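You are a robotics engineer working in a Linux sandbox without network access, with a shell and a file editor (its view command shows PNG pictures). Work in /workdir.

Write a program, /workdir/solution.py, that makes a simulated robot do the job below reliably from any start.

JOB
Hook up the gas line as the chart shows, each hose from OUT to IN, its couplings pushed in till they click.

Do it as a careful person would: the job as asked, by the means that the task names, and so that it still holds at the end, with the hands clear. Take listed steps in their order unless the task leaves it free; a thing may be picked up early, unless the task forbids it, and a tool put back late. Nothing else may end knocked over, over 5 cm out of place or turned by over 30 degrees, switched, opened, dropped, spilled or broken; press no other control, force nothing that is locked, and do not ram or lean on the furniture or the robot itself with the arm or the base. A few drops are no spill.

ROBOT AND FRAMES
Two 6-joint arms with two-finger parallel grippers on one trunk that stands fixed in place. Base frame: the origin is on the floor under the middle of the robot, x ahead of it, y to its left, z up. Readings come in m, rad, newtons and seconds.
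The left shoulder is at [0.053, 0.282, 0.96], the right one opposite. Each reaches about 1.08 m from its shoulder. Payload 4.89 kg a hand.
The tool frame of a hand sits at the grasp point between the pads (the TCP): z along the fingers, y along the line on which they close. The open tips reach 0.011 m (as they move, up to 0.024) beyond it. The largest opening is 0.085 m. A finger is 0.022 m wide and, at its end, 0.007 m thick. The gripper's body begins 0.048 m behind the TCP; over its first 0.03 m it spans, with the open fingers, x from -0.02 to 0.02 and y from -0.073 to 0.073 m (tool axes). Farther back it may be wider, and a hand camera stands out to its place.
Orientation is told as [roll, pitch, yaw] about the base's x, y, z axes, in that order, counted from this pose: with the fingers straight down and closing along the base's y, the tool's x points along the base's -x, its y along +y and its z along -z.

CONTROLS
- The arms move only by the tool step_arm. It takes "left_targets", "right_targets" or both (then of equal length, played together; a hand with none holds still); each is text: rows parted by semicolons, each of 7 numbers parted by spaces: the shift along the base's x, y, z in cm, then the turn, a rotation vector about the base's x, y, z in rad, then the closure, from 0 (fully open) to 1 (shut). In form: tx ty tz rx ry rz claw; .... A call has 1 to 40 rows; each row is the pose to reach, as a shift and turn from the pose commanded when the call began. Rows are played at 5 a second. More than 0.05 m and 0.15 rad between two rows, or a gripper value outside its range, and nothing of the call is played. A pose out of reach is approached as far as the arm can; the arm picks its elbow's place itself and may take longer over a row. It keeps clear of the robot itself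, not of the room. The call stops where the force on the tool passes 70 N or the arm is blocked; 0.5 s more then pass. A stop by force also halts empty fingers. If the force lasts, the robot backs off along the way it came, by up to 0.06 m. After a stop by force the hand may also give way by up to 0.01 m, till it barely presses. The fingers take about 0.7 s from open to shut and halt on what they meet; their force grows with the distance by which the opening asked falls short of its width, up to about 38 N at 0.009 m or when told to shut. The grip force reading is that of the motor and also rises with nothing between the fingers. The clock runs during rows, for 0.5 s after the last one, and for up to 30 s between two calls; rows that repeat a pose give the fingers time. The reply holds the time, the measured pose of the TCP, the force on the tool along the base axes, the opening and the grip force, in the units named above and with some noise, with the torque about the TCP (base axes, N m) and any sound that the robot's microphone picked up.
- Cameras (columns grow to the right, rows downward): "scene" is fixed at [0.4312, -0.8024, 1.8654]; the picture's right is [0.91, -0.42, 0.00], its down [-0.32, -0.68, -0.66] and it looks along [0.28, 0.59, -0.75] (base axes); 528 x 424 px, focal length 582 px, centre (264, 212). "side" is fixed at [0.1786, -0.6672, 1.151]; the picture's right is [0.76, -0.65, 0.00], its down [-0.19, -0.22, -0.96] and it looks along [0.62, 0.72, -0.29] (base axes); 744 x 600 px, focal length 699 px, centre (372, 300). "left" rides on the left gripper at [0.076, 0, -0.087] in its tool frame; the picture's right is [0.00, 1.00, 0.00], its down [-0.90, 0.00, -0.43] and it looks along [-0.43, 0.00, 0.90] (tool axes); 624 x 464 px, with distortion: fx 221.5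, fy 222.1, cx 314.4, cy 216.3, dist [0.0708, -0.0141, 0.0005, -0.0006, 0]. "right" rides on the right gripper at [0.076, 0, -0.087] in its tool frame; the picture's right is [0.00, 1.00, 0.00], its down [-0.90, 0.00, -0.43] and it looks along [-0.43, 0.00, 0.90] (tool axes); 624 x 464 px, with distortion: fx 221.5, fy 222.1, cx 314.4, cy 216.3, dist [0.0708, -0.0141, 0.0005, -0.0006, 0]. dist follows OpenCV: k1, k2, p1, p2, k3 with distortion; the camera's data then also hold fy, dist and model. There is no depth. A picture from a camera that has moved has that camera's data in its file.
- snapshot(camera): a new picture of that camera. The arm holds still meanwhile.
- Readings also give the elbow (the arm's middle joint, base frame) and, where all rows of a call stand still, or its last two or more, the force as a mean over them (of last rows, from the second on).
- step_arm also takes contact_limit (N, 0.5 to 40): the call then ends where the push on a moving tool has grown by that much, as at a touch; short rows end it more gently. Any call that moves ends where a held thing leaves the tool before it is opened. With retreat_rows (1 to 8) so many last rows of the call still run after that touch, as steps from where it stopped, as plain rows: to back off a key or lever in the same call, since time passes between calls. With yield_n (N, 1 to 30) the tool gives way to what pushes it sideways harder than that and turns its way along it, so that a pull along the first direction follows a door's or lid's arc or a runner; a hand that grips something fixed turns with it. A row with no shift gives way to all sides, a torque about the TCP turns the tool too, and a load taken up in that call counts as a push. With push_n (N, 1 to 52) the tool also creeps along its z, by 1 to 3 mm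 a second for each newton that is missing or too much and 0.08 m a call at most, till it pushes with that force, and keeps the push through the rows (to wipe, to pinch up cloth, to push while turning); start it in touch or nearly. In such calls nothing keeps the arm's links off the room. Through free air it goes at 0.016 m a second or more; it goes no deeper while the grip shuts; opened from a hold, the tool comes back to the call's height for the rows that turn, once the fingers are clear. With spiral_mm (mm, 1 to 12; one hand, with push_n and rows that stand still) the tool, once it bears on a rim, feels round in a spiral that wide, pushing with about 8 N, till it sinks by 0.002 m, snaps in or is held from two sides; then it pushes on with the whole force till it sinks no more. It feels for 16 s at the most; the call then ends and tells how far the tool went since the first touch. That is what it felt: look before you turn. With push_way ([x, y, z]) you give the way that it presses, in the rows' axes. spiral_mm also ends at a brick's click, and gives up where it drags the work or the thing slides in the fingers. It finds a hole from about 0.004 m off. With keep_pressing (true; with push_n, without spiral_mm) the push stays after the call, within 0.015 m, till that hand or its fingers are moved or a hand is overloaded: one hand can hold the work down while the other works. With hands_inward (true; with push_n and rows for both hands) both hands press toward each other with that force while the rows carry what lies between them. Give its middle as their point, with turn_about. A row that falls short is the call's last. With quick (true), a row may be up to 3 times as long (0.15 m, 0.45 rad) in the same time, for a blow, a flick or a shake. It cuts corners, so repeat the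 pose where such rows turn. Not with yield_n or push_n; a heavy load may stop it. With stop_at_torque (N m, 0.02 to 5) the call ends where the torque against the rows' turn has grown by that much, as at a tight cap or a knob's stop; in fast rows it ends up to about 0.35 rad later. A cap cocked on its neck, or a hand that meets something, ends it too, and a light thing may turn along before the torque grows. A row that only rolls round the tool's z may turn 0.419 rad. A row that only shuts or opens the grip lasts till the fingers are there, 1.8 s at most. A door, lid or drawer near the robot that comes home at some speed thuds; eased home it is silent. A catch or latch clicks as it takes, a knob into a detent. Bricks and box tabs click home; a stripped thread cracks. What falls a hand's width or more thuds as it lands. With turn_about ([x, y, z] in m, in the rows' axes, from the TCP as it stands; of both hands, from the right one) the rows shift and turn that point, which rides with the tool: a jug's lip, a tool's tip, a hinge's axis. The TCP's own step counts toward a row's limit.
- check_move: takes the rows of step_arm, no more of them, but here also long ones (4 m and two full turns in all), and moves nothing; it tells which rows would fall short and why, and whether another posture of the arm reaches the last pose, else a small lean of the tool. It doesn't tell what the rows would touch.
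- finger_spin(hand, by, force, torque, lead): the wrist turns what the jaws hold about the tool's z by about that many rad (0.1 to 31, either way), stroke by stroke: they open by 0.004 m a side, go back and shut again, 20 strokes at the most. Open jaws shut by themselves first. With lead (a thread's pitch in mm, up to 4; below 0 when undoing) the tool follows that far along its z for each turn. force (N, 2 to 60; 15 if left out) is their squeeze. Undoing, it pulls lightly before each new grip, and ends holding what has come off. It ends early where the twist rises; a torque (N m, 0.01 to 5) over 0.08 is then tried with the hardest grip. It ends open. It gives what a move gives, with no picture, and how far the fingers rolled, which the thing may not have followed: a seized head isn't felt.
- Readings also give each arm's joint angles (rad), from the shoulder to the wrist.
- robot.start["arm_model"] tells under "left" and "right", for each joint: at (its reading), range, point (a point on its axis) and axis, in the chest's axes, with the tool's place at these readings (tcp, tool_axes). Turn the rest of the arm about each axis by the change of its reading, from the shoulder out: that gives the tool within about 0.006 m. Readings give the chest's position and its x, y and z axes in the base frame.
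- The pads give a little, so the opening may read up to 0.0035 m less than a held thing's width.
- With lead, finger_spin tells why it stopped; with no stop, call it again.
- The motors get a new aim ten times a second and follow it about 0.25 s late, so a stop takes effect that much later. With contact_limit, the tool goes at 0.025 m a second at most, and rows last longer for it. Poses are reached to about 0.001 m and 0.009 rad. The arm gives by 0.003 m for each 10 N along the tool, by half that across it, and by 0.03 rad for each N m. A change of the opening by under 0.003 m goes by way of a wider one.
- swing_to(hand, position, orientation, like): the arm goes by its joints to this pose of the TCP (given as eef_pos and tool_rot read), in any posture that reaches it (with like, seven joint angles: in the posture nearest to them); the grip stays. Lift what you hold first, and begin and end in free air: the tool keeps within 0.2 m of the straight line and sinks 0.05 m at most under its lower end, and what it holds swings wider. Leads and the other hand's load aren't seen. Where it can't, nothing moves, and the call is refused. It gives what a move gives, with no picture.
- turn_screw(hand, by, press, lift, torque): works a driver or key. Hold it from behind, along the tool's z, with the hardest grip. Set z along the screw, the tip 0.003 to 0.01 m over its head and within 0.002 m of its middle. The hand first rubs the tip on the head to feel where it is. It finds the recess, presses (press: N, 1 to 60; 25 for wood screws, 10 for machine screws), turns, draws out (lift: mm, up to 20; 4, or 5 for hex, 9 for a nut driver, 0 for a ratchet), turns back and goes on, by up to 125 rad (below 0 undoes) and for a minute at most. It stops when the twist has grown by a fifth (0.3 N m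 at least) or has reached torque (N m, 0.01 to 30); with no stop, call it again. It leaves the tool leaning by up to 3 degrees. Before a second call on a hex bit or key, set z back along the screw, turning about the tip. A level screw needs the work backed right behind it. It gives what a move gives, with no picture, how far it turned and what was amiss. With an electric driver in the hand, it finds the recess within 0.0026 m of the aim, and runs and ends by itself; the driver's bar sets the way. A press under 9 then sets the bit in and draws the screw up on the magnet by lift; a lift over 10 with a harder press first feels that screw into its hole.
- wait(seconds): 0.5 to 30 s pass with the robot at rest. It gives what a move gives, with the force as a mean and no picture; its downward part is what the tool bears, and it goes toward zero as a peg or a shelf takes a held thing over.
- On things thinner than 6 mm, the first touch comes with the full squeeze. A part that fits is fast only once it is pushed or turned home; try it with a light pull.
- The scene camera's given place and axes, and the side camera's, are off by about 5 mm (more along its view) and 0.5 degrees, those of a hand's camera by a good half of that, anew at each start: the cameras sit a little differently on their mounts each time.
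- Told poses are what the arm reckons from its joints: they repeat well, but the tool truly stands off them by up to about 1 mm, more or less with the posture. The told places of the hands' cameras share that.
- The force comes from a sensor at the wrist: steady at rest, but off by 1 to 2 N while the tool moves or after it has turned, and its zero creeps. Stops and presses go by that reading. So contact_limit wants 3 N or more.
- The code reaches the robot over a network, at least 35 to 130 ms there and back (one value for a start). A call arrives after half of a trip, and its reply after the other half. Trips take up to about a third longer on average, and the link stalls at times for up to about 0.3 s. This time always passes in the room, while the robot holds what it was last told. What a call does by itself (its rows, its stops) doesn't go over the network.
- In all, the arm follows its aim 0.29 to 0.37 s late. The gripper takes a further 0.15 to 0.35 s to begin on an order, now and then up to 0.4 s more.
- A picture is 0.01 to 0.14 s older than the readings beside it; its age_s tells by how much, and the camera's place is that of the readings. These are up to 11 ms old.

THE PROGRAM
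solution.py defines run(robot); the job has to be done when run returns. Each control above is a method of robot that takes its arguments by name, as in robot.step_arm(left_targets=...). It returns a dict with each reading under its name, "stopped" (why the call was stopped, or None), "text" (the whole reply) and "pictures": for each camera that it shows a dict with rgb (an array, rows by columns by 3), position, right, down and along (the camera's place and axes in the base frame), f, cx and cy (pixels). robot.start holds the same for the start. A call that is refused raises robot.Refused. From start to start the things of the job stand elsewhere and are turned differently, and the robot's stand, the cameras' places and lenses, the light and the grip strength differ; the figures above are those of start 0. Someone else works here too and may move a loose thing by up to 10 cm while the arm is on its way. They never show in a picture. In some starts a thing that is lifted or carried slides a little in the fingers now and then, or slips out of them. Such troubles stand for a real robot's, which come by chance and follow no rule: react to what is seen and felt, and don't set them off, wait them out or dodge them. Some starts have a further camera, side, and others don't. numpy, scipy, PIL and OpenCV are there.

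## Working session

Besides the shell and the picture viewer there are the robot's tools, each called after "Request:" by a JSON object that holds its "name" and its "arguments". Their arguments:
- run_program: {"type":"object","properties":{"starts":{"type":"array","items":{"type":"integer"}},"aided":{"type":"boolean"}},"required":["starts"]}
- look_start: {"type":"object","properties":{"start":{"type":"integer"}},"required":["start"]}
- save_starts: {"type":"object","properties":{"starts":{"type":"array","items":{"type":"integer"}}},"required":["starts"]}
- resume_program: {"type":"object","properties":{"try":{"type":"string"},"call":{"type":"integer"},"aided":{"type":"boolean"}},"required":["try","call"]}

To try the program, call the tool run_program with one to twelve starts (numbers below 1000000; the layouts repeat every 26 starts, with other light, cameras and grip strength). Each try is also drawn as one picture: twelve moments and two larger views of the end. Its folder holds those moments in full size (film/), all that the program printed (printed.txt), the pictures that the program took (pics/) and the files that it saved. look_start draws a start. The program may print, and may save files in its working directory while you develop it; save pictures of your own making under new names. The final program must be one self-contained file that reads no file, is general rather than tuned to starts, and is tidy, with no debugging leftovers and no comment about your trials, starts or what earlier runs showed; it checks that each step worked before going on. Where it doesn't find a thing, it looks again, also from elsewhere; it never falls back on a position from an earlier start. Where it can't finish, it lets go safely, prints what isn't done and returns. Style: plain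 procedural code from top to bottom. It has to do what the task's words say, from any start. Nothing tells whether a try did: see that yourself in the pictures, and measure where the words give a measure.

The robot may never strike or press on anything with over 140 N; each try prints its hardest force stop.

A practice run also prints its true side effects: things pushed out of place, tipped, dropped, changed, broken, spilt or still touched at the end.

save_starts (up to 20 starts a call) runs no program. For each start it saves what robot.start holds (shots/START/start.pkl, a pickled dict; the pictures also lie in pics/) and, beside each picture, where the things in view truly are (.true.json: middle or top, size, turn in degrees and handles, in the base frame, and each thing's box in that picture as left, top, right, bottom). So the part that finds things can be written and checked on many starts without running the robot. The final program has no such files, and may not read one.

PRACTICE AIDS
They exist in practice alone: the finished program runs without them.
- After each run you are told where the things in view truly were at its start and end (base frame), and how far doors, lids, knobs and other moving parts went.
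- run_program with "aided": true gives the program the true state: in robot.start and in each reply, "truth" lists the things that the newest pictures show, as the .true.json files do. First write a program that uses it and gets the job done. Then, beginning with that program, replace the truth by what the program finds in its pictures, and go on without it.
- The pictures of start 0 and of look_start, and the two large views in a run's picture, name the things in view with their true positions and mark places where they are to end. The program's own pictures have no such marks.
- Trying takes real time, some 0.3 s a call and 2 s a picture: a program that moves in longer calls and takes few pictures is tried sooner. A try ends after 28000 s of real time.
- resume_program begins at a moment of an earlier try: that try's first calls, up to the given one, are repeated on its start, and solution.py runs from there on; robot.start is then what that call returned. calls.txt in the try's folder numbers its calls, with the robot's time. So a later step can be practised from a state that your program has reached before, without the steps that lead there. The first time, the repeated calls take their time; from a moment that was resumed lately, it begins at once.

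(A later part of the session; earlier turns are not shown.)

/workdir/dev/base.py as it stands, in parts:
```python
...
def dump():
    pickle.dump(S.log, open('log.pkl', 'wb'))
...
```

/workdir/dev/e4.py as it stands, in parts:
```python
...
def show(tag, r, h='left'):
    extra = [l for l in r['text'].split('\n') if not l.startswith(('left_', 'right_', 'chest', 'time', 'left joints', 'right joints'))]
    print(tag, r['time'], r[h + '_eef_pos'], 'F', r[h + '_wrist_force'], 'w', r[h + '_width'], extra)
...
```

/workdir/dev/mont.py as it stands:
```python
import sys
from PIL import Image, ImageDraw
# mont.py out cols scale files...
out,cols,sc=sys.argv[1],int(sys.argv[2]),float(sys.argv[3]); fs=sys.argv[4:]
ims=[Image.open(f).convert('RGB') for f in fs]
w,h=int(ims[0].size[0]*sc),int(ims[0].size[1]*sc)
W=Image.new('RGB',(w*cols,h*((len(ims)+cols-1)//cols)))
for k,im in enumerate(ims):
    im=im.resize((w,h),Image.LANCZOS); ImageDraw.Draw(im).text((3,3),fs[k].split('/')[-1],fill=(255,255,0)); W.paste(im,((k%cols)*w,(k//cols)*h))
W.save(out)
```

Request:
{"name": "run_program", "arguments": {"starts": [1,5,7,18,22,23,24,14], "aided": true}}

```text
start 1: the program ran to its end; ended at 10 s after 12 calls; force stops 0; side effects: none; picture: runs/008_start1/film.png
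truly, at the start (base frame, m): amber hose middle [0.662, 0.365, 0.729]; hose coupling middle [0.753, 0.451, 0.733], turned -69.0 degrees; hose coupling middle [0.787, 0.361, 0.733], turned -69.0 degrees; amber hose middle [0.784, 0.089, 0.729]; hose coupling middle [0.837, -0.024, 0.733], turned -177.0 degrees; hose coupling middle [0.741, -0.028, 0.733], turned -177.0 degrees; amber hose middle [0.717, -0.34, 0.73]; hose coupling middle [0.824, -0.278, 0.734], turned -82.0 degrees; hose coupling middle [0.838, -0.371, 0.733], turned -83.0 degrees; amber hose middle [0.733, -0.241, 0.731]; hose coupling middle [0.723, -0.114, 0.733], turned -16.0 degrees; hose coupling middle [0.811, -0.148, 0.733], turned -19.0 degrees
truly, at the end (base frame, m): amber hose middle [0.662, 0.365, 0.729]; hose coupling middle [0.753, 0.451, 0.733], turned -69.0 degrees; hose coupling middle [0.787, 0.361, 0.733], turned -69.0 degrees; amber hose middle [0.784, 0.089, 0.729]; hose coupling middle [0.837, -0.024, 0.733], turned -177.0 degrees; hose coupling middle [0.741, -0.028, 0.733], turned -177.0 degrees; amber hose middle [0.717, -0.34, 0.73]; hose coupling middle [0.824, -0.278, 0.734], turned -82.0 degrees; hose coupling middle [0.838, -0.371, 0.733], turned -83.0 degrees; amber hose middle [0.733, -0.241, 0.731]; hose coupling middle [0.723, -0.114, 0.733], turned -16.0 degrees; hose coupling middle [0.811, -0.148, 0.733], turned -19.0 degrees

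start 5: the program ran to its end; ended at 10 s after 12 calls; force stops 0; side effects: none; picture: runs/008_start5/film.png
truly, at the start (base frame, m): amber hose middle [0.738, 0.302, 0.731]; hose coupling middle [0.818, 0.395, 0.733], turned -64.0 degrees; hose coupling middle [0.864, 0.312, 0.733], turned -65.0 degrees; amber hose middle [0.685, 0.208, 0.731]; hose coupling middle [0.784, 0.133, 0.733], turned -150.0 degrees; hose coupling middle [0.702, 0.083, 0.733], turned -151.0 degrees; amber hose middle [0.828, -0.396, 0.729]; hose coupling middle [0.936, -0.333, 0.733], turned -83.0 degrees; hose coupling middle [0.949, -0.428, 0.733], turned -83.0 degrees; amber hose middle [0.685, -0.12, 0.729]; hose coupling middle [0.633, -0.006, 0.733], turned 2.0 degrees; hose coupling middle [0.729, -0.003, 0.733], turned 2.0 degrees
truly, at the end (base frame, m): amber hose middle [0.738, 0.302, 0.731]; hose coupling middle [0.818, 0.395, 0.733], turned -64.0 degrees; hose coupling middle [0.864, 0.312, 0.733], turned -65.0 degrees; amber hose middle [0.685, 0.208, 0.731]; hose coupling middle [0.784, 0.133, 0.733], turned -150.0 degrees; hose coupling middle [0.702, 0.083, 0.733], turned -151.0 degrees; amber hose middle [0.828, -0.396, 0.729]; hose coupling middle [0.936, -0.333, 0.733], turned -83.0 degrees; hose coupling middle [0.949, -0.428, 0.733], turned -83.0 degrees; amber hose middle [0.685, -0.12, 0.729]; hose coupling middle [0.633, -0.006, 0.733], turned 2.0 degrees; hose coupling middle [0.729, -0.003, 0.733], turned 2.0 degrees

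start 7: the program ran to its end; ended at 9 s after 12 calls; force stops 0; side effects: none; picture: runs/008_start7/film.png
truly, at the start (base frame, m): amber hose middle [0.657, 0.374, 0.731]; hose coupling middle [0.783, 0.416, 0.733], turned -90.0 degrees; hose coupling middle [0.761, 0.314, 0.739], turned -94.0 degrees; amber hose middle [0.715, 0.273, 0.729]; hose coupling middle [0.805, 0.189, 0.733], turned -156.0 degrees; hose coupling middle [0.719, 0.146, 0.733], turned -157.0 degrees; amber hose middle [0.805, -0.318, 0.729]; hose coupling middle [0.93, -0.33, 0.733], turned -118.0 degrees; hose coupling middle [0.885, -0.414, 0.733], turned -118.0 degrees; amber hose middle [0.788, -0.184, 0.729]; hose coupling middle [0.734, -0.092, 0.733], turned 22.0 degrees; hose coupling middle [0.822, -0.056, 0.733], turned 22.0 degrees
truly, at the end (base frame, m): amber hose middle [0.657, 0.374, 0.731]; hose coupling middle [0.783, 0.416, 0.733], turned -90.0 degrees; hose coupling middle [0.761, 0.314, 0.739], turned -94.0 degrees; amber hose middle [0.715, 0.273, 0.729]; hose coupling middle [0.805, 0.189, 0.733], turned -156.0 degrees; hose coupling middle [0.719, 0.146, 0.733], turned -157.0 degrees; amber hose middle [0.805, -0.318, 0.729]; hose coupling middle [0.93, -0.33, 0.733], turned -118.0 degrees; hose coupling middle [0.885, -0.414, 0.733], turned -118.0 degrees; amber hose middle [0.788, -0.184, 0.729]; hose coupling middle [0.734, -0.092, 0.733], turned 22.0 degrees; hose coupling middle [0.822, -0.056, 0.733], turned 22.0 degrees

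start 18: the program ran to its end; ended at 10 s after 12 calls; force stops 0; side effects: none; picture: runs/008_start18/film.png
truly, at the start (base frame, m): amber hose middle [0.819, 0.352, 0.732]; hose coupling middle [0.907, 0.44, 0.733], turned -66.0 degrees; hose coupling middle [0.945, 0.353, 0.733], turned -70.0 degrees; amber hose middle [0.809, 0.264, 0.729]; hose coupling middle [0.838, 0.143, 0.733], turned 171.0 degrees; hose coupling middle [0.743, 0.158, 0.733], turned 172.0 degrees; amber hose middle [0.766, -0.348, 0.729]; hose coupling middle [0.89, -0.325, 0.733], turned -102.0 degrees; hose coupling middle [0.869, -0.419, 0.733], turned -102.0 degrees; amber hose middle [0.776, -0.089, 0.729]; hose coupling middle [0.69, 0.002, 0.733], turned 21.0 degrees; hose coupling middle [0.78, 0.036, 0.733], turned 21.0 degrees
truly, at the end (base frame, m): amber hose middle [0.819, 0.352, 0.732]; hose coupling middle [0.907, 0.44, 0.733], turned -66.0 degrees; hose coupling middle [0.945, 0.353, 0.733], turned -70.0 degrees; amber hose middle [0.809, 0.264, 0.729]; hose coupling middle [0.838, 0.143, 0.733], turned 171.0 degrees; hose coupling middle [0.743, 0.158, 0.733], turned 172.0 degrees; amber hose middle [0.766, -0.348, 0.729]; hose coupling middle [0.89, -0.325, 0.733], turned -102.0 degrees; hose coupling middle [0.869, -0.419, 0.733], turned -102.0 degrees; amber hose middle [0.776, -0.089, 0.729]; hose coupling middle [0.69, 0.002, 0.733], turned 21.0 degrees; hose coupling middle [0.78, 0.036, 0.733], turned 21.0 degrees

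start 22: the program ran to its end; ended at 9 s after 12 calls; force stops 0; side effects: none; picture: runs/008_start22/film.png
truly, at the start (base frame, m): amber hose middle [0.747, 0.448, 0.729]; hose coupling middle [0.868, 0.482, 0.733], turned -97.0 degrees; hose coupling middle [0.856, 0.387, 0.733], turned -97.0 degrees; amber hose middle [0.718, 0.213, 0.729]; hose coupling middle [0.814, 0.132, 0.733], turned -153.0 degrees; hose coupling middle [0.729, 0.088, 0.733], turned -153.0 degrees; amber hose middle [0.7, -0.309, 0.729]; hose coupling middle [0.809, -0.288, 0.733], turned -104.0 degrees; hose coupling middle [0.819, -0.325, 0.733], turned -78.0 degrees; amber hose middle [0.773, -0.156, 0.729]; hose coupling middle [0.674, -0.08, 0.733], turned 30.0 degrees; hose coupling middle [0.757, -0.033, 0.733], turned 30.0 degrees
truly, at the end (base frame, m): amber hose middle [0.747, 0.448, 0.729]; hose coupling middle [0.868, 0.482, 0.733], turned -97.0 degrees; hose coupling middle [0.856, 0.387, 0.733], turned -97.0 degrees; amber hose middle [0.718, 0.213, 0.729]; hose coupling middle [0.814, 0.132, 0.733], turned -153.0 degrees; hose coupling middle [0.729, 0.088, 0.733], turned -153.0 degrees; amber hose middle [0.7, -0.309, 0.729]; hose coupling middle [0.809, -0.288, 0.733], turned -104.0 degrees; hose coupling middle [0.819, -0.325, 0.733], turned -78.0 degrees; amber hose middle [0.773, -0.156, 0.729]; hose coupling middle [0.674, -0.08, 0.733], turned 30.0 degrees; hose coupling middle [0.757, -0.033, 0.733], turned 30.0 degrees

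start 23: the program ran to its end; ended at 9 s after 12 calls; force stops 0; side effects: none; picture: runs/008_start23/film.png
truly, at the start (base frame, m): amber hose middle [0.674, 0.355, 0.729]; hose coupling middle [0.794, 0.39, 0.733], turned -96.0 degrees; hose coupling middle [0.783, 0.294, 0.733], turned -96.0 degrees; amber hose middle [0.749, 0.165, 0.729]; hose coupling middle [0.803, 0.052, 0.733], turned -177.0 degrees; hose coupling middle [0.707, 0.047, 0.733], turned -177.0 degrees; amber hose middle [0.69, -0.361, 0.729]; hose coupling middle [0.795, -0.293, 0.733], turned -80.0 degrees; hose coupling middle [0.812, -0.387, 0.733], turned -80.0 degrees; amber hose middle [0.781, -0.23, 0.729]; hose coupling middle [0.727, -0.154, 0.733], turned 33.0 degrees; hose coupling middle [0.807, -0.101, 0.733], turned 33.0 degrees
truly, at the end (base frame, m): amber hose middle [0.674, 0.355, 0.729]; hose coupling middle [0.794, 0.39, 0.733], turned -96.0 degrees; hose coupling middle [0.783, 0.294, 0.733], turned -96.0 degrees; amber hose middle [0.749, 0.165, 0.729]; hose coupling middle [0.803, 0.052, 0.733], turned -177.0 degrees; hose coupling middle [0.707, 0.047, 0.733], turned -177.0 degrees; amber hose middle [0.69, -0.361, 0.729]; hose coupling middle [0.795, -0.293, 0.733], turned -80.0 degrees; hose coupling middle [0.812, -0.387, 0.733], turned -80.0 degrees; amber hose middle [0.781, -0.23, 0.729]; hose coupling middle [0.727, -0.154, 0.733], turned 33.0 degrees; hose coupling middle [0.807, -0.101, 0.733], turned 33.0 degrees

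start 24: the program ran to its end; ended at 9 s after 12 calls; force stops 0; side effects: none; picture: runs/008_start24/film.png
truly, at the start (base frame, m): amber hose middle [0.69, 0.447, 0.729]; hose coupling middle [0.8, 0.507, 0.733], turned -84.0 degrees; hose coupling middle [0.809, 0.411, 0.733], turned -84.0 degrees; amber hose middle [0.738, 0.238, 0.729]; hose coupling middle [0.775, 0.119, 0.733], turned 175.0 degrees; hose coupling middle [0.68, 0.128, 0.733], turned 175.0 degrees; amber hose middle [0.76, -0.361, 0.729]; hose coupling middle [0.869, -0.305, 0.733], turned -86.0 degrees; hose coupling middle [0.88, -0.382, 0.733], turned -78.0 degrees; amber hose middle [0.793, -0.231, 0.729]; hose coupling middle [0.71, -0.136, 0.733], turned 19.0 degrees; hose coupling middle [0.802, -0.107, 0.733], turned 19.0 degrees
truly, at the end (base frame, m): amber hose middle [0.69, 0.447, 0.729]; hose coupling middle [0.8, 0.507, 0.733], turned -84.0 degrees; hose coupling middle [0.809, 0.411, 0.733], turned -84.0 degrees; amber hose middle [0.738, 0.238, 0.729]; hose coupling middle [0.775, 0.119, 0.733], turned 175.0 degrees; hose coupling middle [0.68, 0.128, 0.733], turned 175.0 degrees; amber hose middle [0.76, -0.361, 0.729]; hose coupling middle [0.869, -0.305, 0.733], turned -86.0 degrees; hose coupling middle [0.88, -0.382, 0.733], turned -78.0 degrees; amber hose middle [0.793, -0.231, 0.729]; hose coupling middle [0.71, -0.136, 0.733], turned 19.0 degrees; hose coupling middle [0.802, -0.107, 0.733], turned 19.0 degrees

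start 14: the program ran to its end; ended at 10 s after 12 calls; force stops 0; side effects: none; picture: runs/008_start14/film.png
truly, at the start (base frame, m): amber hose middle [0.886, 0.379, 0.729]; hose coupling middle [0.969, 0.464, 0.733], turned -61.0 degrees; hose coupling middle [1.016, 0.381, 0.733], turned -61.0 degrees; amber hose middle [0.721, 0.236, 0.729]; hose coupling middle [0.771, 0.122, 0.733], turned -179.0 degrees; hose coupling middle [0.675, 0.12, 0.733], turned -179.0 degrees; amber hose middle [0.909, -0.317, 0.729]; hose coupling middle [1.034, -0.317, 0.733], turned -113.0 degrees; hose coupling middle [0.997, -0.406, 0.733], turned -113.0 degrees; amber hose middle [0.729, -0.082, 0.729]; hose coupling middle [0.671, 0.028, 0.733], turned 5.0 degrees; hose coupling middle [0.767, 0.037, 0.733], turned 5.0 degrees
truly, at the end (base frame, m): amber hose middle [0.886, 0.379, 0.729]; hose coupling middle [0.969, 0.464, 0.733], turned -61.0 degrees; hose coupling middle [1.016, 0.381, 0.733], turned -61.0 degrees; amber hose middle [0.721, 0.236, 0.729]; hose coupling middle [0.771, 0.122, 0.733], turned -179.0 degrees; hose coupling middle [0.675, 0.12, 0.733], turned -179.0 degrees; amber hose middle [0.909, -0.317, 0.729]; hose coupling middle [1.034, -0.317, 0.733], turned -113.0 degrees; hose coupling middle [0.997, -0.406, 0.733], turned -113.0 degrees; amber hose middle [0.729, -0.082, 0.729]; hose coupling middle [0.671, 0.028, 0.733], turned 5.0 degrees; hose coupling middle [0.767, 0.037, 0.733], turned 5.0 degrees
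```

```bash
cd /workdir; ls -d runs/*; d=$(ls -d runs/*start18); python3 dev/mont.py v/a.png 3 1 $(ls $d/pics/*{left,right}.png | sort | tail -n +3) $(ls runs/*start7/pics/*left.png | sed -n 2p)
```

```text
runs/003_start0
runs/004_start0
runs/005_start0
runs/006_start0
runs/007_start0
runs/008_start1
runs/008_start14
runs/008_start18
runs/008_start22
runs/008_start23
runs/008_start24
runs/008_start5
runs/008_start7
```

View /workdir/v/a.png

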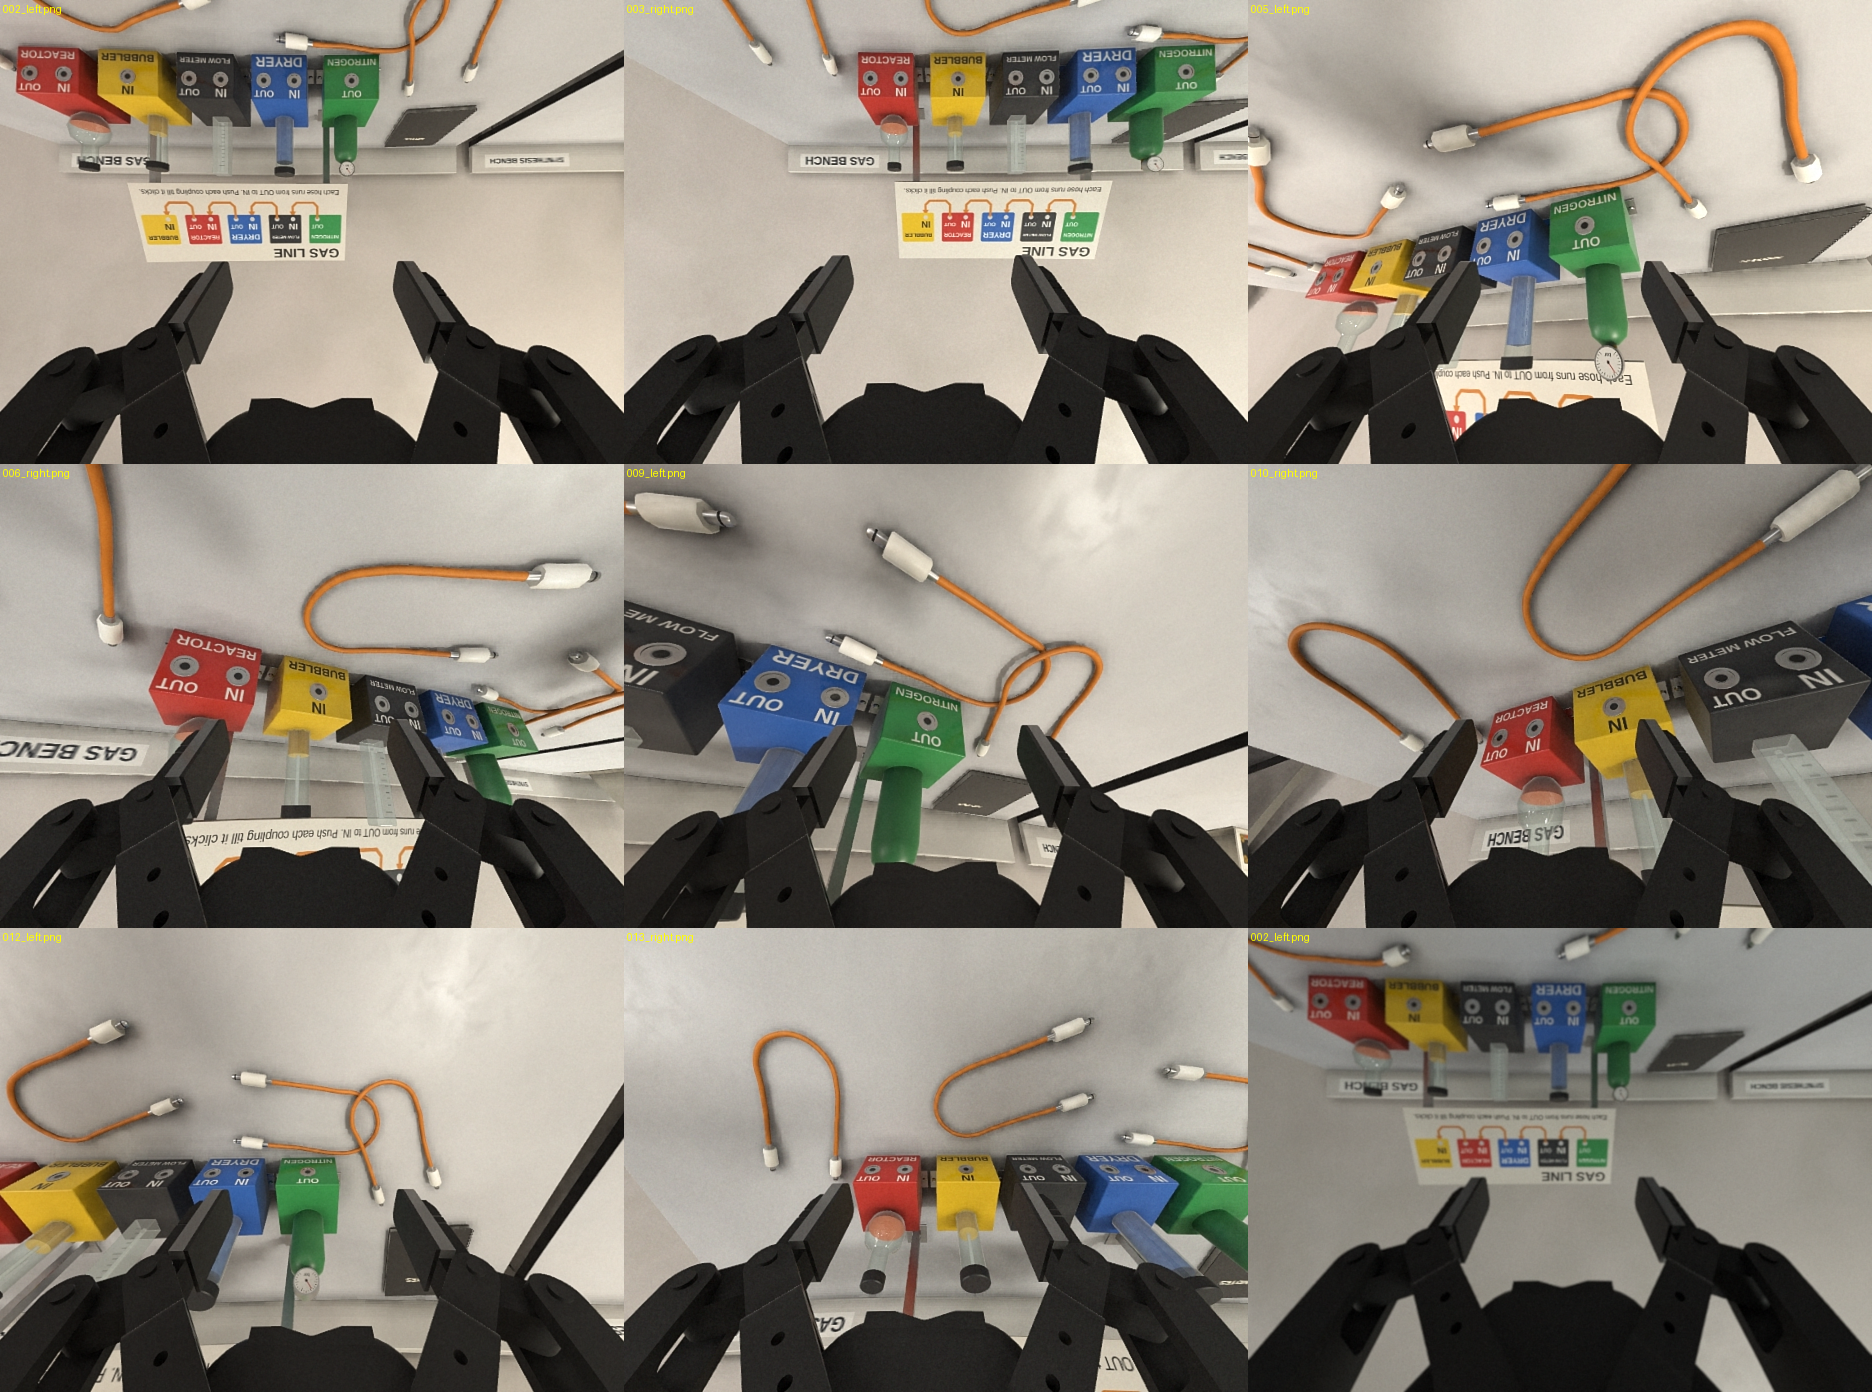

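```bash
cd /workdir; mkdir -p src; cat > src/10_head.py <<'EOF'
"""Hook up the gas line: read the chart, then plug each hose into the OUT and IN ports that it shows.

Lengths are in metres and in the base frame. A coupling is told by its tail (where the tube enters it)
and its axis (toward the nose).
"""
import itertools

import cv2
import numpy as np
from scipy.optimize import least_squares
from scipy.spatial.transform import Rotation

HANDS = ("left", "right")
SIDE = {"left": 1.0, "right": -1.0}
UP = np.array([0.0, 0.0, 1.0])

# Hose and coupling; places on a coupling are counted from its tail.
TUBE_LENGTH, TUBE_RADIUS = 0.40, 0.003
SLEEVE_FROM, SLEEVE_TO, NOSE_TIP, SLEEVE_RADIUS = 0.008, 0.038, 0.052, 0.008
GRIP_AT = 0.020

# Units and their ports.
RING_RADIUS, BORE_RADIUS, PORT_HEIGHT = 0.012, 0.004, 0.042
UNIT_WIDTH, UNIT_DEPTH, UNIT_HEIGHT, VESSEL_TOP = 0.088, 0.10, 0.071, 0.19

EOF
cat > src/20_cam.py <<'EOF'

# ---------------------------------------------------------------- geometry and cameras

def unit(v):
    v = np.asarray(v, float)
    return v / np.maximum(np.linalg.norm(v, axis=-1, keepdims=True), 1e-12)


def heading(yaw, pitch=0.0):
    """The unit vector with this bearing and rise."""
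    yaw, pitch = np.broadcast_arrays(yaw, pitch)
    return np.stack([np.cos(yaw) * np.cos(pitch), np.sin(yaw) * np.cos(pitch), np.sin(pitch)], -1)


def bearing(v):
    return np.arctan2(v[..., 1], v[..., 0])


def wrap(angle):
    return (angle + np.pi) % (2 * np.pi) - np.pi


def mounted(view, mount):
    """The view with its camera shifted and turned (in its own axes) by the mounting error."""
    axes = np.array([view["right"], view["down"], view["along"]], float)
    return dict(view, place=view["position"] + mount[:3] @ axes,
                axes=Rotation.from_rotvec(mount[3:]).as_matrix() @ axes)


def project(view, points):
    """Pixel columns and rows of points; far off the picture for what the lens can't show."""
    local = (np.asarray(points) - view["place"]) @ view["axes"].T
    depth = np.maximum(local[..., 2], 1e-6)
    x, y = local[..., 0] / depth, local[..., 1] / depth
    k1, k2, p1, p2, k3 = view.get("dist", np.zeros(5))
    r2 = np.minimum(x * x + y * y, 4.0)
    gain = 1 + r2 * (k1 + r2 * (k2 + r2 * k3))
    u = view["cx"] + view["f"] * (x * gain + 2 * p1 * x * y + p2 * (r2 + 2 * x * x))
    v = view["cy"] + view.get("fy", view["f"]) * (y * gain + p1 * (r2 + 2 * y * y) + 2 * p2 * x * y)
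    return np.where(r2 < 3.6, u, -99.0), np.where(r2 < 3.6, v, -99.0)


def rays(view, pixels):
    lens = np.array([[view["f"], 0, view["cx"]], [0, view.get("fy", view["f"]), view["cy"]], [0, 0, 1.0]])
    flat = cv2.undistortPoints(np.asarray(pixels, float).reshape(-1, 1, 2), lens,
                               np.asarray(view.get("dist", np.zeros(5)), float)).reshape(-1, 2)
    return unit(np.c_[flat, np.ones(len(flat))] @ view["axes"])


def sample(view, image, points, outside=0.0):
    """Values of an image of this view at the places where the points show."""
    u, v = project(view, points)
    count, width = u.size, 4096
    maps = np.zeros((2, -(-count // width) * width), np.float32)
    maps[0, :count], maps[1, :count] = u.ravel(), v.ravel()
    values = cv2.remap(image, maps[0].reshape(-1, width), maps[1].reshape(-1, width), cv2.INTER_LINEAR,
                       borderValue=(outside,) * 4)
    return values.reshape((-1,) + image.shape[2:])[:count].reshape(u.shape + image.shape[2:])


def grid(centre, across, upward, half_width, half_height, step):
    """Points of an upright patch, laid out like a picture of it."""
    columns = np.arange(-round(half_width / step), round(half_width / step) + 1) * step
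    rows = np.arange(round(half_height / step), -round(half_height / step) - 1, -1) * step
    return centre + columns[None, :, None] * across + rows[:, None, None] * upward


def meet(origins, directions):
    """The point nearest to all these rays."""
    normals = [np.eye(3) - np.outer(d, d) for d in directions]
    return np.linalg.solve(sum(normals), sum(n @ o for n, o in zip(normals, origins)))


def peaks(score, reach, least):
    """Rows and columns of the local maxima, best first."""
    top = cv2.dilate(score, np.ones((2 * reach + 1,) * 2, np.uint8))
    found = np.argwhere((score >= top) & (score > least))
    return found[np.argsort(-score[tuple(found.T)])]

EOF
cat > src/30_ports.py <<'EOF'

# ---------------------------------------------------------------- ports, units and the chart

def ring_match(view, points, step):
    """How much each place of a patch looks like a port: a grey ring round a dark bore, on paint."""
    half = round(0.015 / step)
    radius = np.hypot(*np.mgrid[-half:half + 1, -half:half + 1]) * step
    soft = max(step, 0.0015)
    ring = np.clip((RING_RADIUS - radius) / soft + 0.5, 0, 1) * np.clip((radius - BORE_RADIUS) / soft + 0.5, 0, 1)
    grey = sample(view, view["rgb"].min(2).astype(np.float32), points)
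    grey += np.indices(grey.shape).sum(0) % 2 * np.float32(4)
    return np.pad(cv2.matchTemplate(grey, ring.astype(np.float32), cv2.TM_CCOEFF_NORMED), half)


def find_rings(view):
    """Pixels of the row of ports in a view from the front, from left to right."""
    best, best_score = np.zeros((0, 3)), 0.0
    for distance in 0.2 * 1.06 ** np.arange(22):
        centre = view["place"] + distance * np.array([1.0, 0.0, -0.6])
        points = grid(centre, np.array([0.0, -1.0, 0.0]), UP, 1.6 * distance, 0.55 * distance, 0.002)
        score = ring_match(view, points, 0.002)
        found = peaks(score, 8, 0.55)[:16]
        places, scores = points[tuple(found.T)], score[tuple(found.T)]
        for a, b in itertools.combinations(places, 2):
            line = unit(b - a)
            in_row = np.linalg.norm(np.cross(places - a, line), axis=1) < 0.005
            total = np.sum(scores[in_row] - 0.5)
            if abs(line[2]) < 0.25 and total > best_score:
                best, best_score = places[in_row], total
    return np.stack(project(view, best[np.argsort(-best[:, 1])]), -1)


def refine_ring(view, place, across, reach):
    """The pixel of the port that lies within reach of this place, or None."""
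    points = grid(place, across, UP, 0.016 + reach, 0.016 + reach, 0.0005)
    score = ring_match(view, points, 0.0005)
    row, column = np.unravel_index(np.argmax(score), score.shape)
    hidden = sample(view, view["hidden"], points[row - 28:row + 29:4, column - 28:column + 29:4], 1.0)
    if score[row, column] < 0.6 or hidden.max() > 0:
        return None
    return np.array(project(view, points[row, column]))


def row_axes(places):
    """The level directions into the units and along their row, to the right."""
    across = np.linalg.svd(places[:, :2] - places[:, :2].mean(0))[2][0]
    across = np.r_[across, 0.0] * -np.sign(across[1])
    return np.cross(UP, across), across


def adjust(views, sightings, places):
    """Fit the ports and both hand cameras' mounts to the sightings (view, port, pixel)."""
    count = len(places)

    def unpack(x):
        return dict(zip(HANDS, x[:12].reshape(2, 6))), x[12:12 + 3 * count].reshape(-1, 3), x[12 + 3 * count:].reshape(-1, 3)

    def misfit(x):
        mounts, ports, slack = unpack(x)
        seen = [mounted(view, mounts[view["hand"]]) for view in views]
        pixels = [np.stack(project(view, ports + shift), -1) for view, shift in zip(seen, slack)]
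        off = ports - ports.mean(0)
        return np.concatenate([np.ravel([pixels[v][k] - pixel for v, k, pixel in sightings]) / 0.35,
                               (x[:12].reshape(2, 6) / [0.003, 0.003, 0.006, 0.005, 0.005, 0.005]).ravel(),
                               slack.ravel() / 0.0004, off[:, 2] / 0.0005, off @ row_axes(ports)[0] / 0.001])

    start = np.concatenate([np.zeros(12), places.ravel(), np.zeros(3 * len(views))])
    fit = least_squares(misfit, start, loss="soft_l1", f_scale=2.0, x_scale=0.001)
    mounts, ports, _ = unpack(fit.x)
    return mounts, ports, 0.35 * np.sqrt(np.mean(fit.fun[:2 * len(sightings)] ** 2))


def first_ports(views):
    """Rough places of the ports from a pair of front views, or None if these disagree."""
    rings = [find_rings(view) for view in views]
    if len(rings[0]) != len(rings[1]) or len(rings[0]) < 2 or len(rings[0]) % 2:
        return None
    origins = [view["place"] for view in views]
    places = np.array([meet(origins, pair) for pair in zip(*[rays(v, r) for v, r in zip(views, rings)])])
    off = places - places.mean(0)
    if np.abs(off[:, 2]).max() > 0.012 or np.abs(off @ row_axes(places)[0]).max() > 0.015:
        return None
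    return places


def calibrate(views, places):
    """Exact ports, camera mounts and the fit's error in pixels; the first two views are the front pair."""
    mounts = {hand: np.zeros(6) for hand in HANDS}
    for used, reach in ((2, 0.010), (len(views), 0.014), (len(views), 0.005)):
        across = row_axes(places)[1]
        sightings = [(v, k, refine_ring(mounted(view, mounts[view["hand"]]), place, across, reach))
                     for v, view in enumerate(views[:used]) for k, place in enumerate(places)
                     if unit(place - view["place"]) @ np.cross(UP, across) > 0.45]
        sightings = [s for s in sightings if s[2] is not None]
        if len(sightings) < len(places):
            return mounts, places, np.inf
        mounts, places, error = adjust(views[:used], sightings, places)
    return mounts, places, error

EOF
cat > dev/load.py <<'EOF'
import glob, pickle, sys, time, numpy as np, cv2
from PIL import Image
np.set_printoptions(precision=4, suppress=True, linewidth=160)
SRC=''.join(open(f).read() for f in sorted(glob.glob('/workdir/src/*.py')))
open('/tmp/sol_src.py','w').write(SRC)
exec(compile(SRC,'/tmp/sol_src.py','exec'))
EOF
cat > dev/t_ports.py <<'EOF'
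exec(open('dev/load.py').read())
for d in sorted(glob.glob('runs/008_*')):
    L=pickle.load(open(d+'/log.pkl','rb'))
    views=[]
    for tag,h,r,last in L:
        v=mounted(dict(r['pictures'][h],hand=h),np.zeros(6))
        g=cv2.GaussianBlur(v['rgb'].max(2),(0,0),1.5)
        hid=np.zeros(g.shape,'f4'); 
        for s in (1,-1): cv2.fillPoly(hid,[np.int32([(314+s*70,240),(314+s*125,240),(314+s*165,300),(314+s*320,340),(314+s*320,470),(314,470),(314,370),(314+s*100,370),(314+s*70,300)])],1.0)
        v['hidden']=hid; views.append(v)
    t=time.time()
    P=first_ports(views[:2]); t1=time.time()-t
    if P is None: print(d,'none',[len(find_rings(v)) for v in views[:2]]); continue
    m,Q,e=calibrate(views,P)
    print(d,'%.1f %.1f'%(t1,time.time()-t),'err %.2f'%e,m['left'],m['right'])
    print('   ',Q.mean(0),P.mean(0),np.degrees(bearing(row_axes(Q)[0])).round(2),np.diff(Q[:,1]))
    pickle.dump((m,Q),open(d+'/cal.pkl','wb'))
EOF
python3 dev/t_ports.py
```

```text
runs/008_start1 none [8, 9]
runs/008_start14 0.9 2.6 err 0.08 [-0.0015 -0.0016  0.0037 -0.0009 -0.0023 -0.0032] [ 0.0037 -0.0009  0.004   0.0051 -0.0019 -0.0014]
    [0.8692 0.0353 0.7675] [0.8697 0.0335 0.7645] 0.01 [-0.091  -0.048  -0.0673 -0.0479 -0.0911 -0.0911 -0.0479]
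runs/008_start18 none [9, 8]
runs/008_start22 none [8, 9]
runs/008_start23 none [9, 8]Traceback (most recent call last):
  File "/workdir/dev/t_ports.py", line 14, in <module>
    m,Q,e=calibrate(views,P)
          ~~~~~~~~~^^^^^^^^^
  File "/tmp/sol_src.py", line 195, in calibrate
    sightings = [(v, k, refine_ring(mounted(view, mounts[view["hand"]]), place, across, reach))
                        ~~~~~~~~~~~^^^^^^^^^^^^^^^^^^^^^^^^^^^^^^^^^^^^^^^^^^^^^^^^^^^^^^^^^^^
  File "/tmp/sol_src.py", line 142, in refine_ring
    hidden = sample(view, view["hidden"], points[row - 28:row + 29:4, column - 28:column + 29:4], 1.0)
  File "/tmp/sol_src.py", line 81, in sample
    values = cv2.remap(image, maps[0].reshape(-1, width), maps[1].reshape(-1, width), cv2.INTER_LINEAR,
                       borderValue=(outside,) * 4)
cv2.error: OpenCV(4.12.0) /io/opencv/modules/imgproc/src/imgwarp.cpp:1703: error: (-215:Assertion failed) !_map1.empty() in function 'remap'
```

```bash
cd /workdir; cat > dev/t2.py <<'EOF'
exec(open('dev/load.py').read())
for d in sorted(glob.glob('runs/008_*')):
    L=pickle.load(open(d+'/log.pkl','rb'))
    for tag,h,r,last in L[:2]:
        v=mounted(dict(r['pictures'][h],hand=h),np.zeros(6))
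        pts=grid(np.array([0.87,0,0.77]),np.array([0,-1.,0]),UP,0.5,0.04,0.002)
        s=ring_match(v,pts,0.002); f=peaks(s,8,0.4)[:12]
        print(d[5:],h,[(round(s[tuple(k)].item(),2),round(pts[tuple(k)][1].item(),2)) for k in f])
EOF
python3 dev/t2.py
```

```text
008_start1 left [(0.96, -0.08), (0.93, 0.13), (0.92, 0.27), (0.92, 0.02), (0.91, -0.22), (0.9, 0.18), (0.87, -0.17), (0.85, 0.06), (0.53, 0.21), (0.44, 0.21)]
008_start1 right [(0.93, 0.14), (0.92, -0.2), (0.91, -0.06), (0.9, 0.19), (0.89, 0.28), (0.88, -0.16), (0.85, 0.03), (0.83, 0.07), (0.68, -0.13), (0.52, -0.13), (0.45, -0.03), (0.4, -0.28)]
008_start14 left [(0.94, 0.02), (0.94, 0.14), (0.92, 0.28), (0.92, -0.07), (0.91, 0.07), (0.9, -0.21), (0.89, 0.19), (0.87, -0.16), (0.44, 0.41), (0.42, -0.03)]
008_start14 right [(0.96, 0.02), (0.95, -0.21), (0.93, 0.14), (0.93, 0.07), (0.93, 0.28), (0.92, -0.07), (0.92, -0.16), (0.9, 0.19), (0.51, -0.13), (0.51, -0.13), (0.47, 0.07), (0.47, -0.24)]
008_start18 left [(0.94, -0.03), (0.91, 0.09), (0.9, -0.12), (0.89, 0.23), (0.88, 0.02), (0.87, -0.21), (0.87, -0.26), (0.85, 0.14), (0.62, -0.09), (0.56, 0.17), (0.54, -0.29), (0.45, 0.42)]
008_start18 right [(0.95, -0.03), (0.94, -0.26), (0.9, 0.09), (0.89, 0.02), (0.88, -0.21), (0.88, 0.14), (0.87, 0.23), (0.86, -0.12), (0.54, -0.17), (0.49, 0.14), (0.48, 0.31), (0.45, -0.17)]
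008_start22 left [(0.92, -0.06), (0.91, 0.03), (0.9, 0.28), (0.89, 0.07), (0.88, -0.2), (0.86, 0.14), (0.85, 0.19), (0.82, -0.16), (0.43, -0.1), (0.41, -0.03)]
008_start22 right [(0.95, -0.07), (0.92, 0.02), (0.91, 0.14), (0.89, 0.18), (0.88, 0.27), (0.87, -0.21), (0.85, 0.07), (0.83, -0.16), (0.63, -0.13)]
008_start23 left [(0.94, -0.03), (0.94, 0.02), (0.9, -0.12), (0.9, 0.08), (0.89, 0.22), (0.87, 0.13), (0.86, -0.26), (0.83, -0.21), (0.55, -0.29), (0.5, 0.18), (0.49, -0.15)]
008_start23 right [(0.96, -0.03), (0.94, 0.02), (0.92, 0.09), (0.9, 0.23), (0.9, -0.12), (0.89, 0.13), (0.88, -0.26), (0.83, -0.21), (0.51, 0.13), (0.49, -0.17), (0.48, -0.17), (0.46, 0.02)]
008_start24 left [(0.94, -0.06), (0.94, 0.03), (0.92, 0.14), (0.91, 0.07), (0.9, 0.19), (0.88, -0.2), (0.88, 0.28), (0.83, -0.16), (0.47, 0.22), (0.46, -0.29), (0.4, -0.03)]
008_start24 right [(0.94, 0.28), (0.93, -0.06), (0.91, 0.03), (0.89, 0.08), (0.89, 0.15), (0.89, -0.2), (0.87, 0.19), (0.85, -0.15), (0.54, -0.12), (0.5, 0.19), (0.43, -0.27), (0.42, -0.12)]
008_start5 left [(0.93, -0.11), (0.92, 0.09), (0.92, 0.23), (0.91, 0.02), (0.9, -0.02), (0.89, -0.25), (0.89, -0.2), (0.86, 0.14), (0.5, -0.28), (0.48, 0.17)]
008_start5 right [(0.94, -0.02), (0.92, -0.12), (0.92, 0.02), (0.91, -0.25), (0.9, 0.09), (0.88, 0.14), (0.87, -0.21), (0.87, 0.23), (0.52, 0.14), (0.5, -0.38), (0.45, -0.31), (0.45, 0.02)]
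008_start7 left [(0.93, 0.03), (0.89, 0.14), (0.89, 0.28), (0.89, -0.06), (0.88, 0.08), (0.85, 0.19), (0.82, -0.15), (0.77, -0.2), (0.51, 0.22), (0.48, -0.09), (0.47, -0.29), (0.45, -0.23)]
008_start7 right [(0.94, 0.03), (0.9, -0.07), (0.88, 0.07), (0.87, 0.28), (0.83, 0.19), (0.82, 0.14), (0.81, -0.16), (0.79, -0.2), (0.64, -0.13), (0.54, 0.19), (0.52, -0.41), (0.5, -0.27)]
```

```bash
cd /workdir; python3 - <<'EOF'
import re
s=open('src/30_ports.py').read()
s=s.replace("found = peaks(score, 8, 0.55)[:16]","found = peaks(score, 19, 0.63)[:16]")
s=s.replace("""    hidden = sample(view, view["hidden"], points[row - 28:row + 29:4, column - 28:column + 29:4], 1.0)
    if score[row, column] < 0.6 or hidden.max() > 0:
        return None
""","""    around = grid(points[row, column], across, UP, 0.014, 0.014, 0.002)
    if score[row, column] < 0.65 or sample(view, view["hidden"], around, 1.0).max() > 0:
        return None
""")
open('src/30_ports.py','w').write(s)
EOF
python3 dev/t_ports.py
```

```text
runs/008_start1 0.9 2.8 err 0.06 [ 0.0041  0.0021  0.0008  0.0012 -0.0085 -0.0015] [-0.0016  0.002  -0.0002  0.0051 -0.0018 -0.0021]
    [0.8689 0.0351 0.7664] [0.8587 0.0313 0.7688] -0.08 [-0.0909 -0.0481 -0.0669 -0.048  -0.0909 -0.0905 -0.0478]
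runs/008_start14 0.9 2.6 err 0.08 [-0.0015 -0.0016  0.0037 -0.0009 -0.0023 -0.0032] [ 0.0037 -0.0009  0.004   0.0051 -0.0019 -0.0014]
    [0.8692 0.0353 0.7675] [0.8697 0.0335 0.7645] 0.01 [-0.091  -0.048  -0.0673 -0.0479 -0.0911 -0.0911 -0.0479]
runs/008_start18 0.9 2.6 err 0.10 [ 0.0012 -0.0035  0.0034 -0.0031  0.001  -0.0044] [ 0.0035 -0.      0.002   0.001   0.0031 -0.0002]
    [ 0.8694 -0.0147  0.7668] [ 0.8676 -0.0167  0.7687] 0.01 [-0.0916 -0.0478 -0.0674 -0.0481 -0.0913 -0.0908 -0.0481]
runs/008_start22 0.8 2.8 err 0.08 [ 0.0004 -0.0019 -0.0013  0.0007  0.0009  0.0009] [ 0.0016 -0.0013 -0.0044 -0.0001  0.0014 -0.0064]
    [0.8694 0.0358 0.7675] [0.876  0.0348 0.7652] -0.07 [-0.0911 -0.048  -0.0672 -0.0477 -0.091  -0.0908 -0.0477]
runs/008_start23 0.9 2.6 err 0.08 [ 0.0016 -0.0009  0.0002  0.0009 -0.0037 -0.0067] [ 0.0016  0.0034 -0.0026  0.0009  0.0001 -0.0018]
    [ 0.8689 -0.0154  0.766 ] [ 0.8662 -0.0186  0.7666] -0.06 [-0.0911 -0.0477 -0.0673 -0.048  -0.0909 -0.091  -0.0477]
runs/008_start24 0.9 2.7 err 0.08 [-0.0009 -0.002  -0.0032  0.0022 -0.0026 -0.0005] [-0.0037  0.0017 -0.0007  0.0028 -0.0005  0.0011]
    [0.8693 0.0357 0.7684] [0.8652 0.0373 0.7711] -0.1 [-0.0909 -0.0478 -0.0671 -0.048  -0.0907 -0.0908 -0.0479]
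runs/008_start5 0.9 2.8 err 0.08 [-0.0013 -0.0013 -0.0021 -0.0011 -0.0005 -0.0016] [-0.0017 -0.0005  0.0015 -0.0008  0.0009 -0.005 ]
    [ 0.8697 -0.0154  0.7674] [ 0.8706 -0.0148  0.7679] 0.02 [-0.0911 -0.0481 -0.0672 -0.048  -0.0911 -0.0911 -0.048 ]
runs/008_start7 0.9 2.7 err 0.11 [-0.0002  0.0007 -0.0089  0.0015 -0.003   0.0002] [ 0.0009  0.0004 -0.0002  0.0026  0.0018 -0.0041]
    [0.8698 0.0358 0.7667] [0.8733 0.0346 0.7646] 0.06 [-0.0909 -0.0481 -0.0667 -0.0481 -0.0911 -0.0908 -0.048 ]
```

```bash
cd /workdir; cat > dev/t3.py <<'EOF'
exec(open('dev/load.py').read())
rows=[]
for d in sorted(glob.glob('runs/008_*')):
    L=pickle.load(open(d+'/log.pkl','rb')); m,Q=pickle.load(open(d+'/cal.pkl','rb'))
    row=[]
    for tag,h,r,last in L[6:8]:
        v=mounted(dict(r['pictures'][h],hand=h),m[h])
        rgb=v['rgb'].astype('f4')
        white=np.median(sample(v,rgb,grid(np.array([0.72,v['place'][1],0.725]),np.array([0,1.,0]),np.array([1.,0,0]),0.25,0.1,0.01)).reshape(-1,3),0)
        n=rgb/white
        k=0
        for t in r['truth']:
            if t['name']!='hose coupling': continue
            a=heading(np.radians(t['yaw']+90)); T=np.array(t['centre'])-0.026*a
            u,w=project(v,T)
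            if not(10<u<614 and 10<w<240) or k>=4: continue
            k+=1
            ray=unit(T-v['place']); nn=unit(np.cross(a,ray))
            P=grid(T+0.022*a,a,nn,0.045,0.018,0.0005)
            im=sample(v,n,P)
            tint=(im[...,0]+im[...,1]-2*im[...,2])/im.sum(2)
            row.append(np.vstack([np.clip(im*150,0,255),np.repeat(np.clip(100+tint*1200,0,255)[...,None],3,2)]))
            if k==1: print(d[5:],h,white,sample(v,n,T+0.023*a),sample(v,n,T-0.01*a))
    while len(row)<8: row.append(row[0]*0)
    rows.append(np.hstack(row[:8]))
Image.fromarray(np.vstack(rows).astype('u1')).save('v/a.png')
EOF
python3 dev/t3.py
```

```text
008_start1 left [136.9727 137.8906 142.3916] [1.239  1.2357 1.176 ] [1.1495 0.7557 0.4499]
008_start1 right [131.9082 125.2578 123.9131] [1.2213 1.2178 1.1528] [0.8829 0.5708 0.2991]
008_start14 left [147.3311 146.2812 145.7549] [1.1517 1.1538 1.1019] [0.9273 0.5477 0.2826]
008_start14 right [143.4541 143.7393 142.9922] [1.2717 1.2692 1.2172] [1.0558 0.6714 0.3621]
008_start18 left [197.082  188.6562 177.832 ] [1.2439 1.2559 1.2116] [1.0381 0.6715 0.3363]
008_start18 right [177.5391 171.2812 162.793 ] [1.3961 1.4206 1.4151] [1.1497 0.7736 0.4296]
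008_start22 left [156.1621 152.9385 147.7412] [1.0748 1.0713 1.028 ] [0.8474 0.5195 0.2417]
008_start22 right [146.1719 138.9062 136.8125] [1.2619 1.2772 1.2317] [1.0488 0.699  0.4246]
008_start23 left [205.1396 198.125  187.125 ] [1.2392 1.2714 1.2576] [1.1026 0.8056 0.5504]
008_start23 right [173.5312 170.2812 161.2461] [1.0649 1.0713 1.034 ] [0.9069 0.5974 0.3472]
008_start24 left [180.75   175.6523 175.875 ] [1.0681 1.0879 1.0368] [0.9283 0.5902 0.3027]
008_start24 right [146.9844 149.0312 155.0479] [1.3393 1.3418 1.2954] [1.1223 0.7308 0.4156]
008_start5 left [152.9375 145.7422 140.3203] [1.3502 1.3816 1.3228] [1.108  0.7354 0.4498]
008_start5 right [135.3027 126.9941 122.3125] [1.2591 1.2633 1.2124] [1.0123 0.6456 0.3521]
008_start7 left [139.1797 137.6348 133.8438] [1.2612 1.2623 1.2003] [1.0742 0.7001 0.3847]
008_start7 right [163.8711 137.2031 119.9668] [1.3955 1.4087 1.3701] [1.1696 0.7616 0.4281]
```

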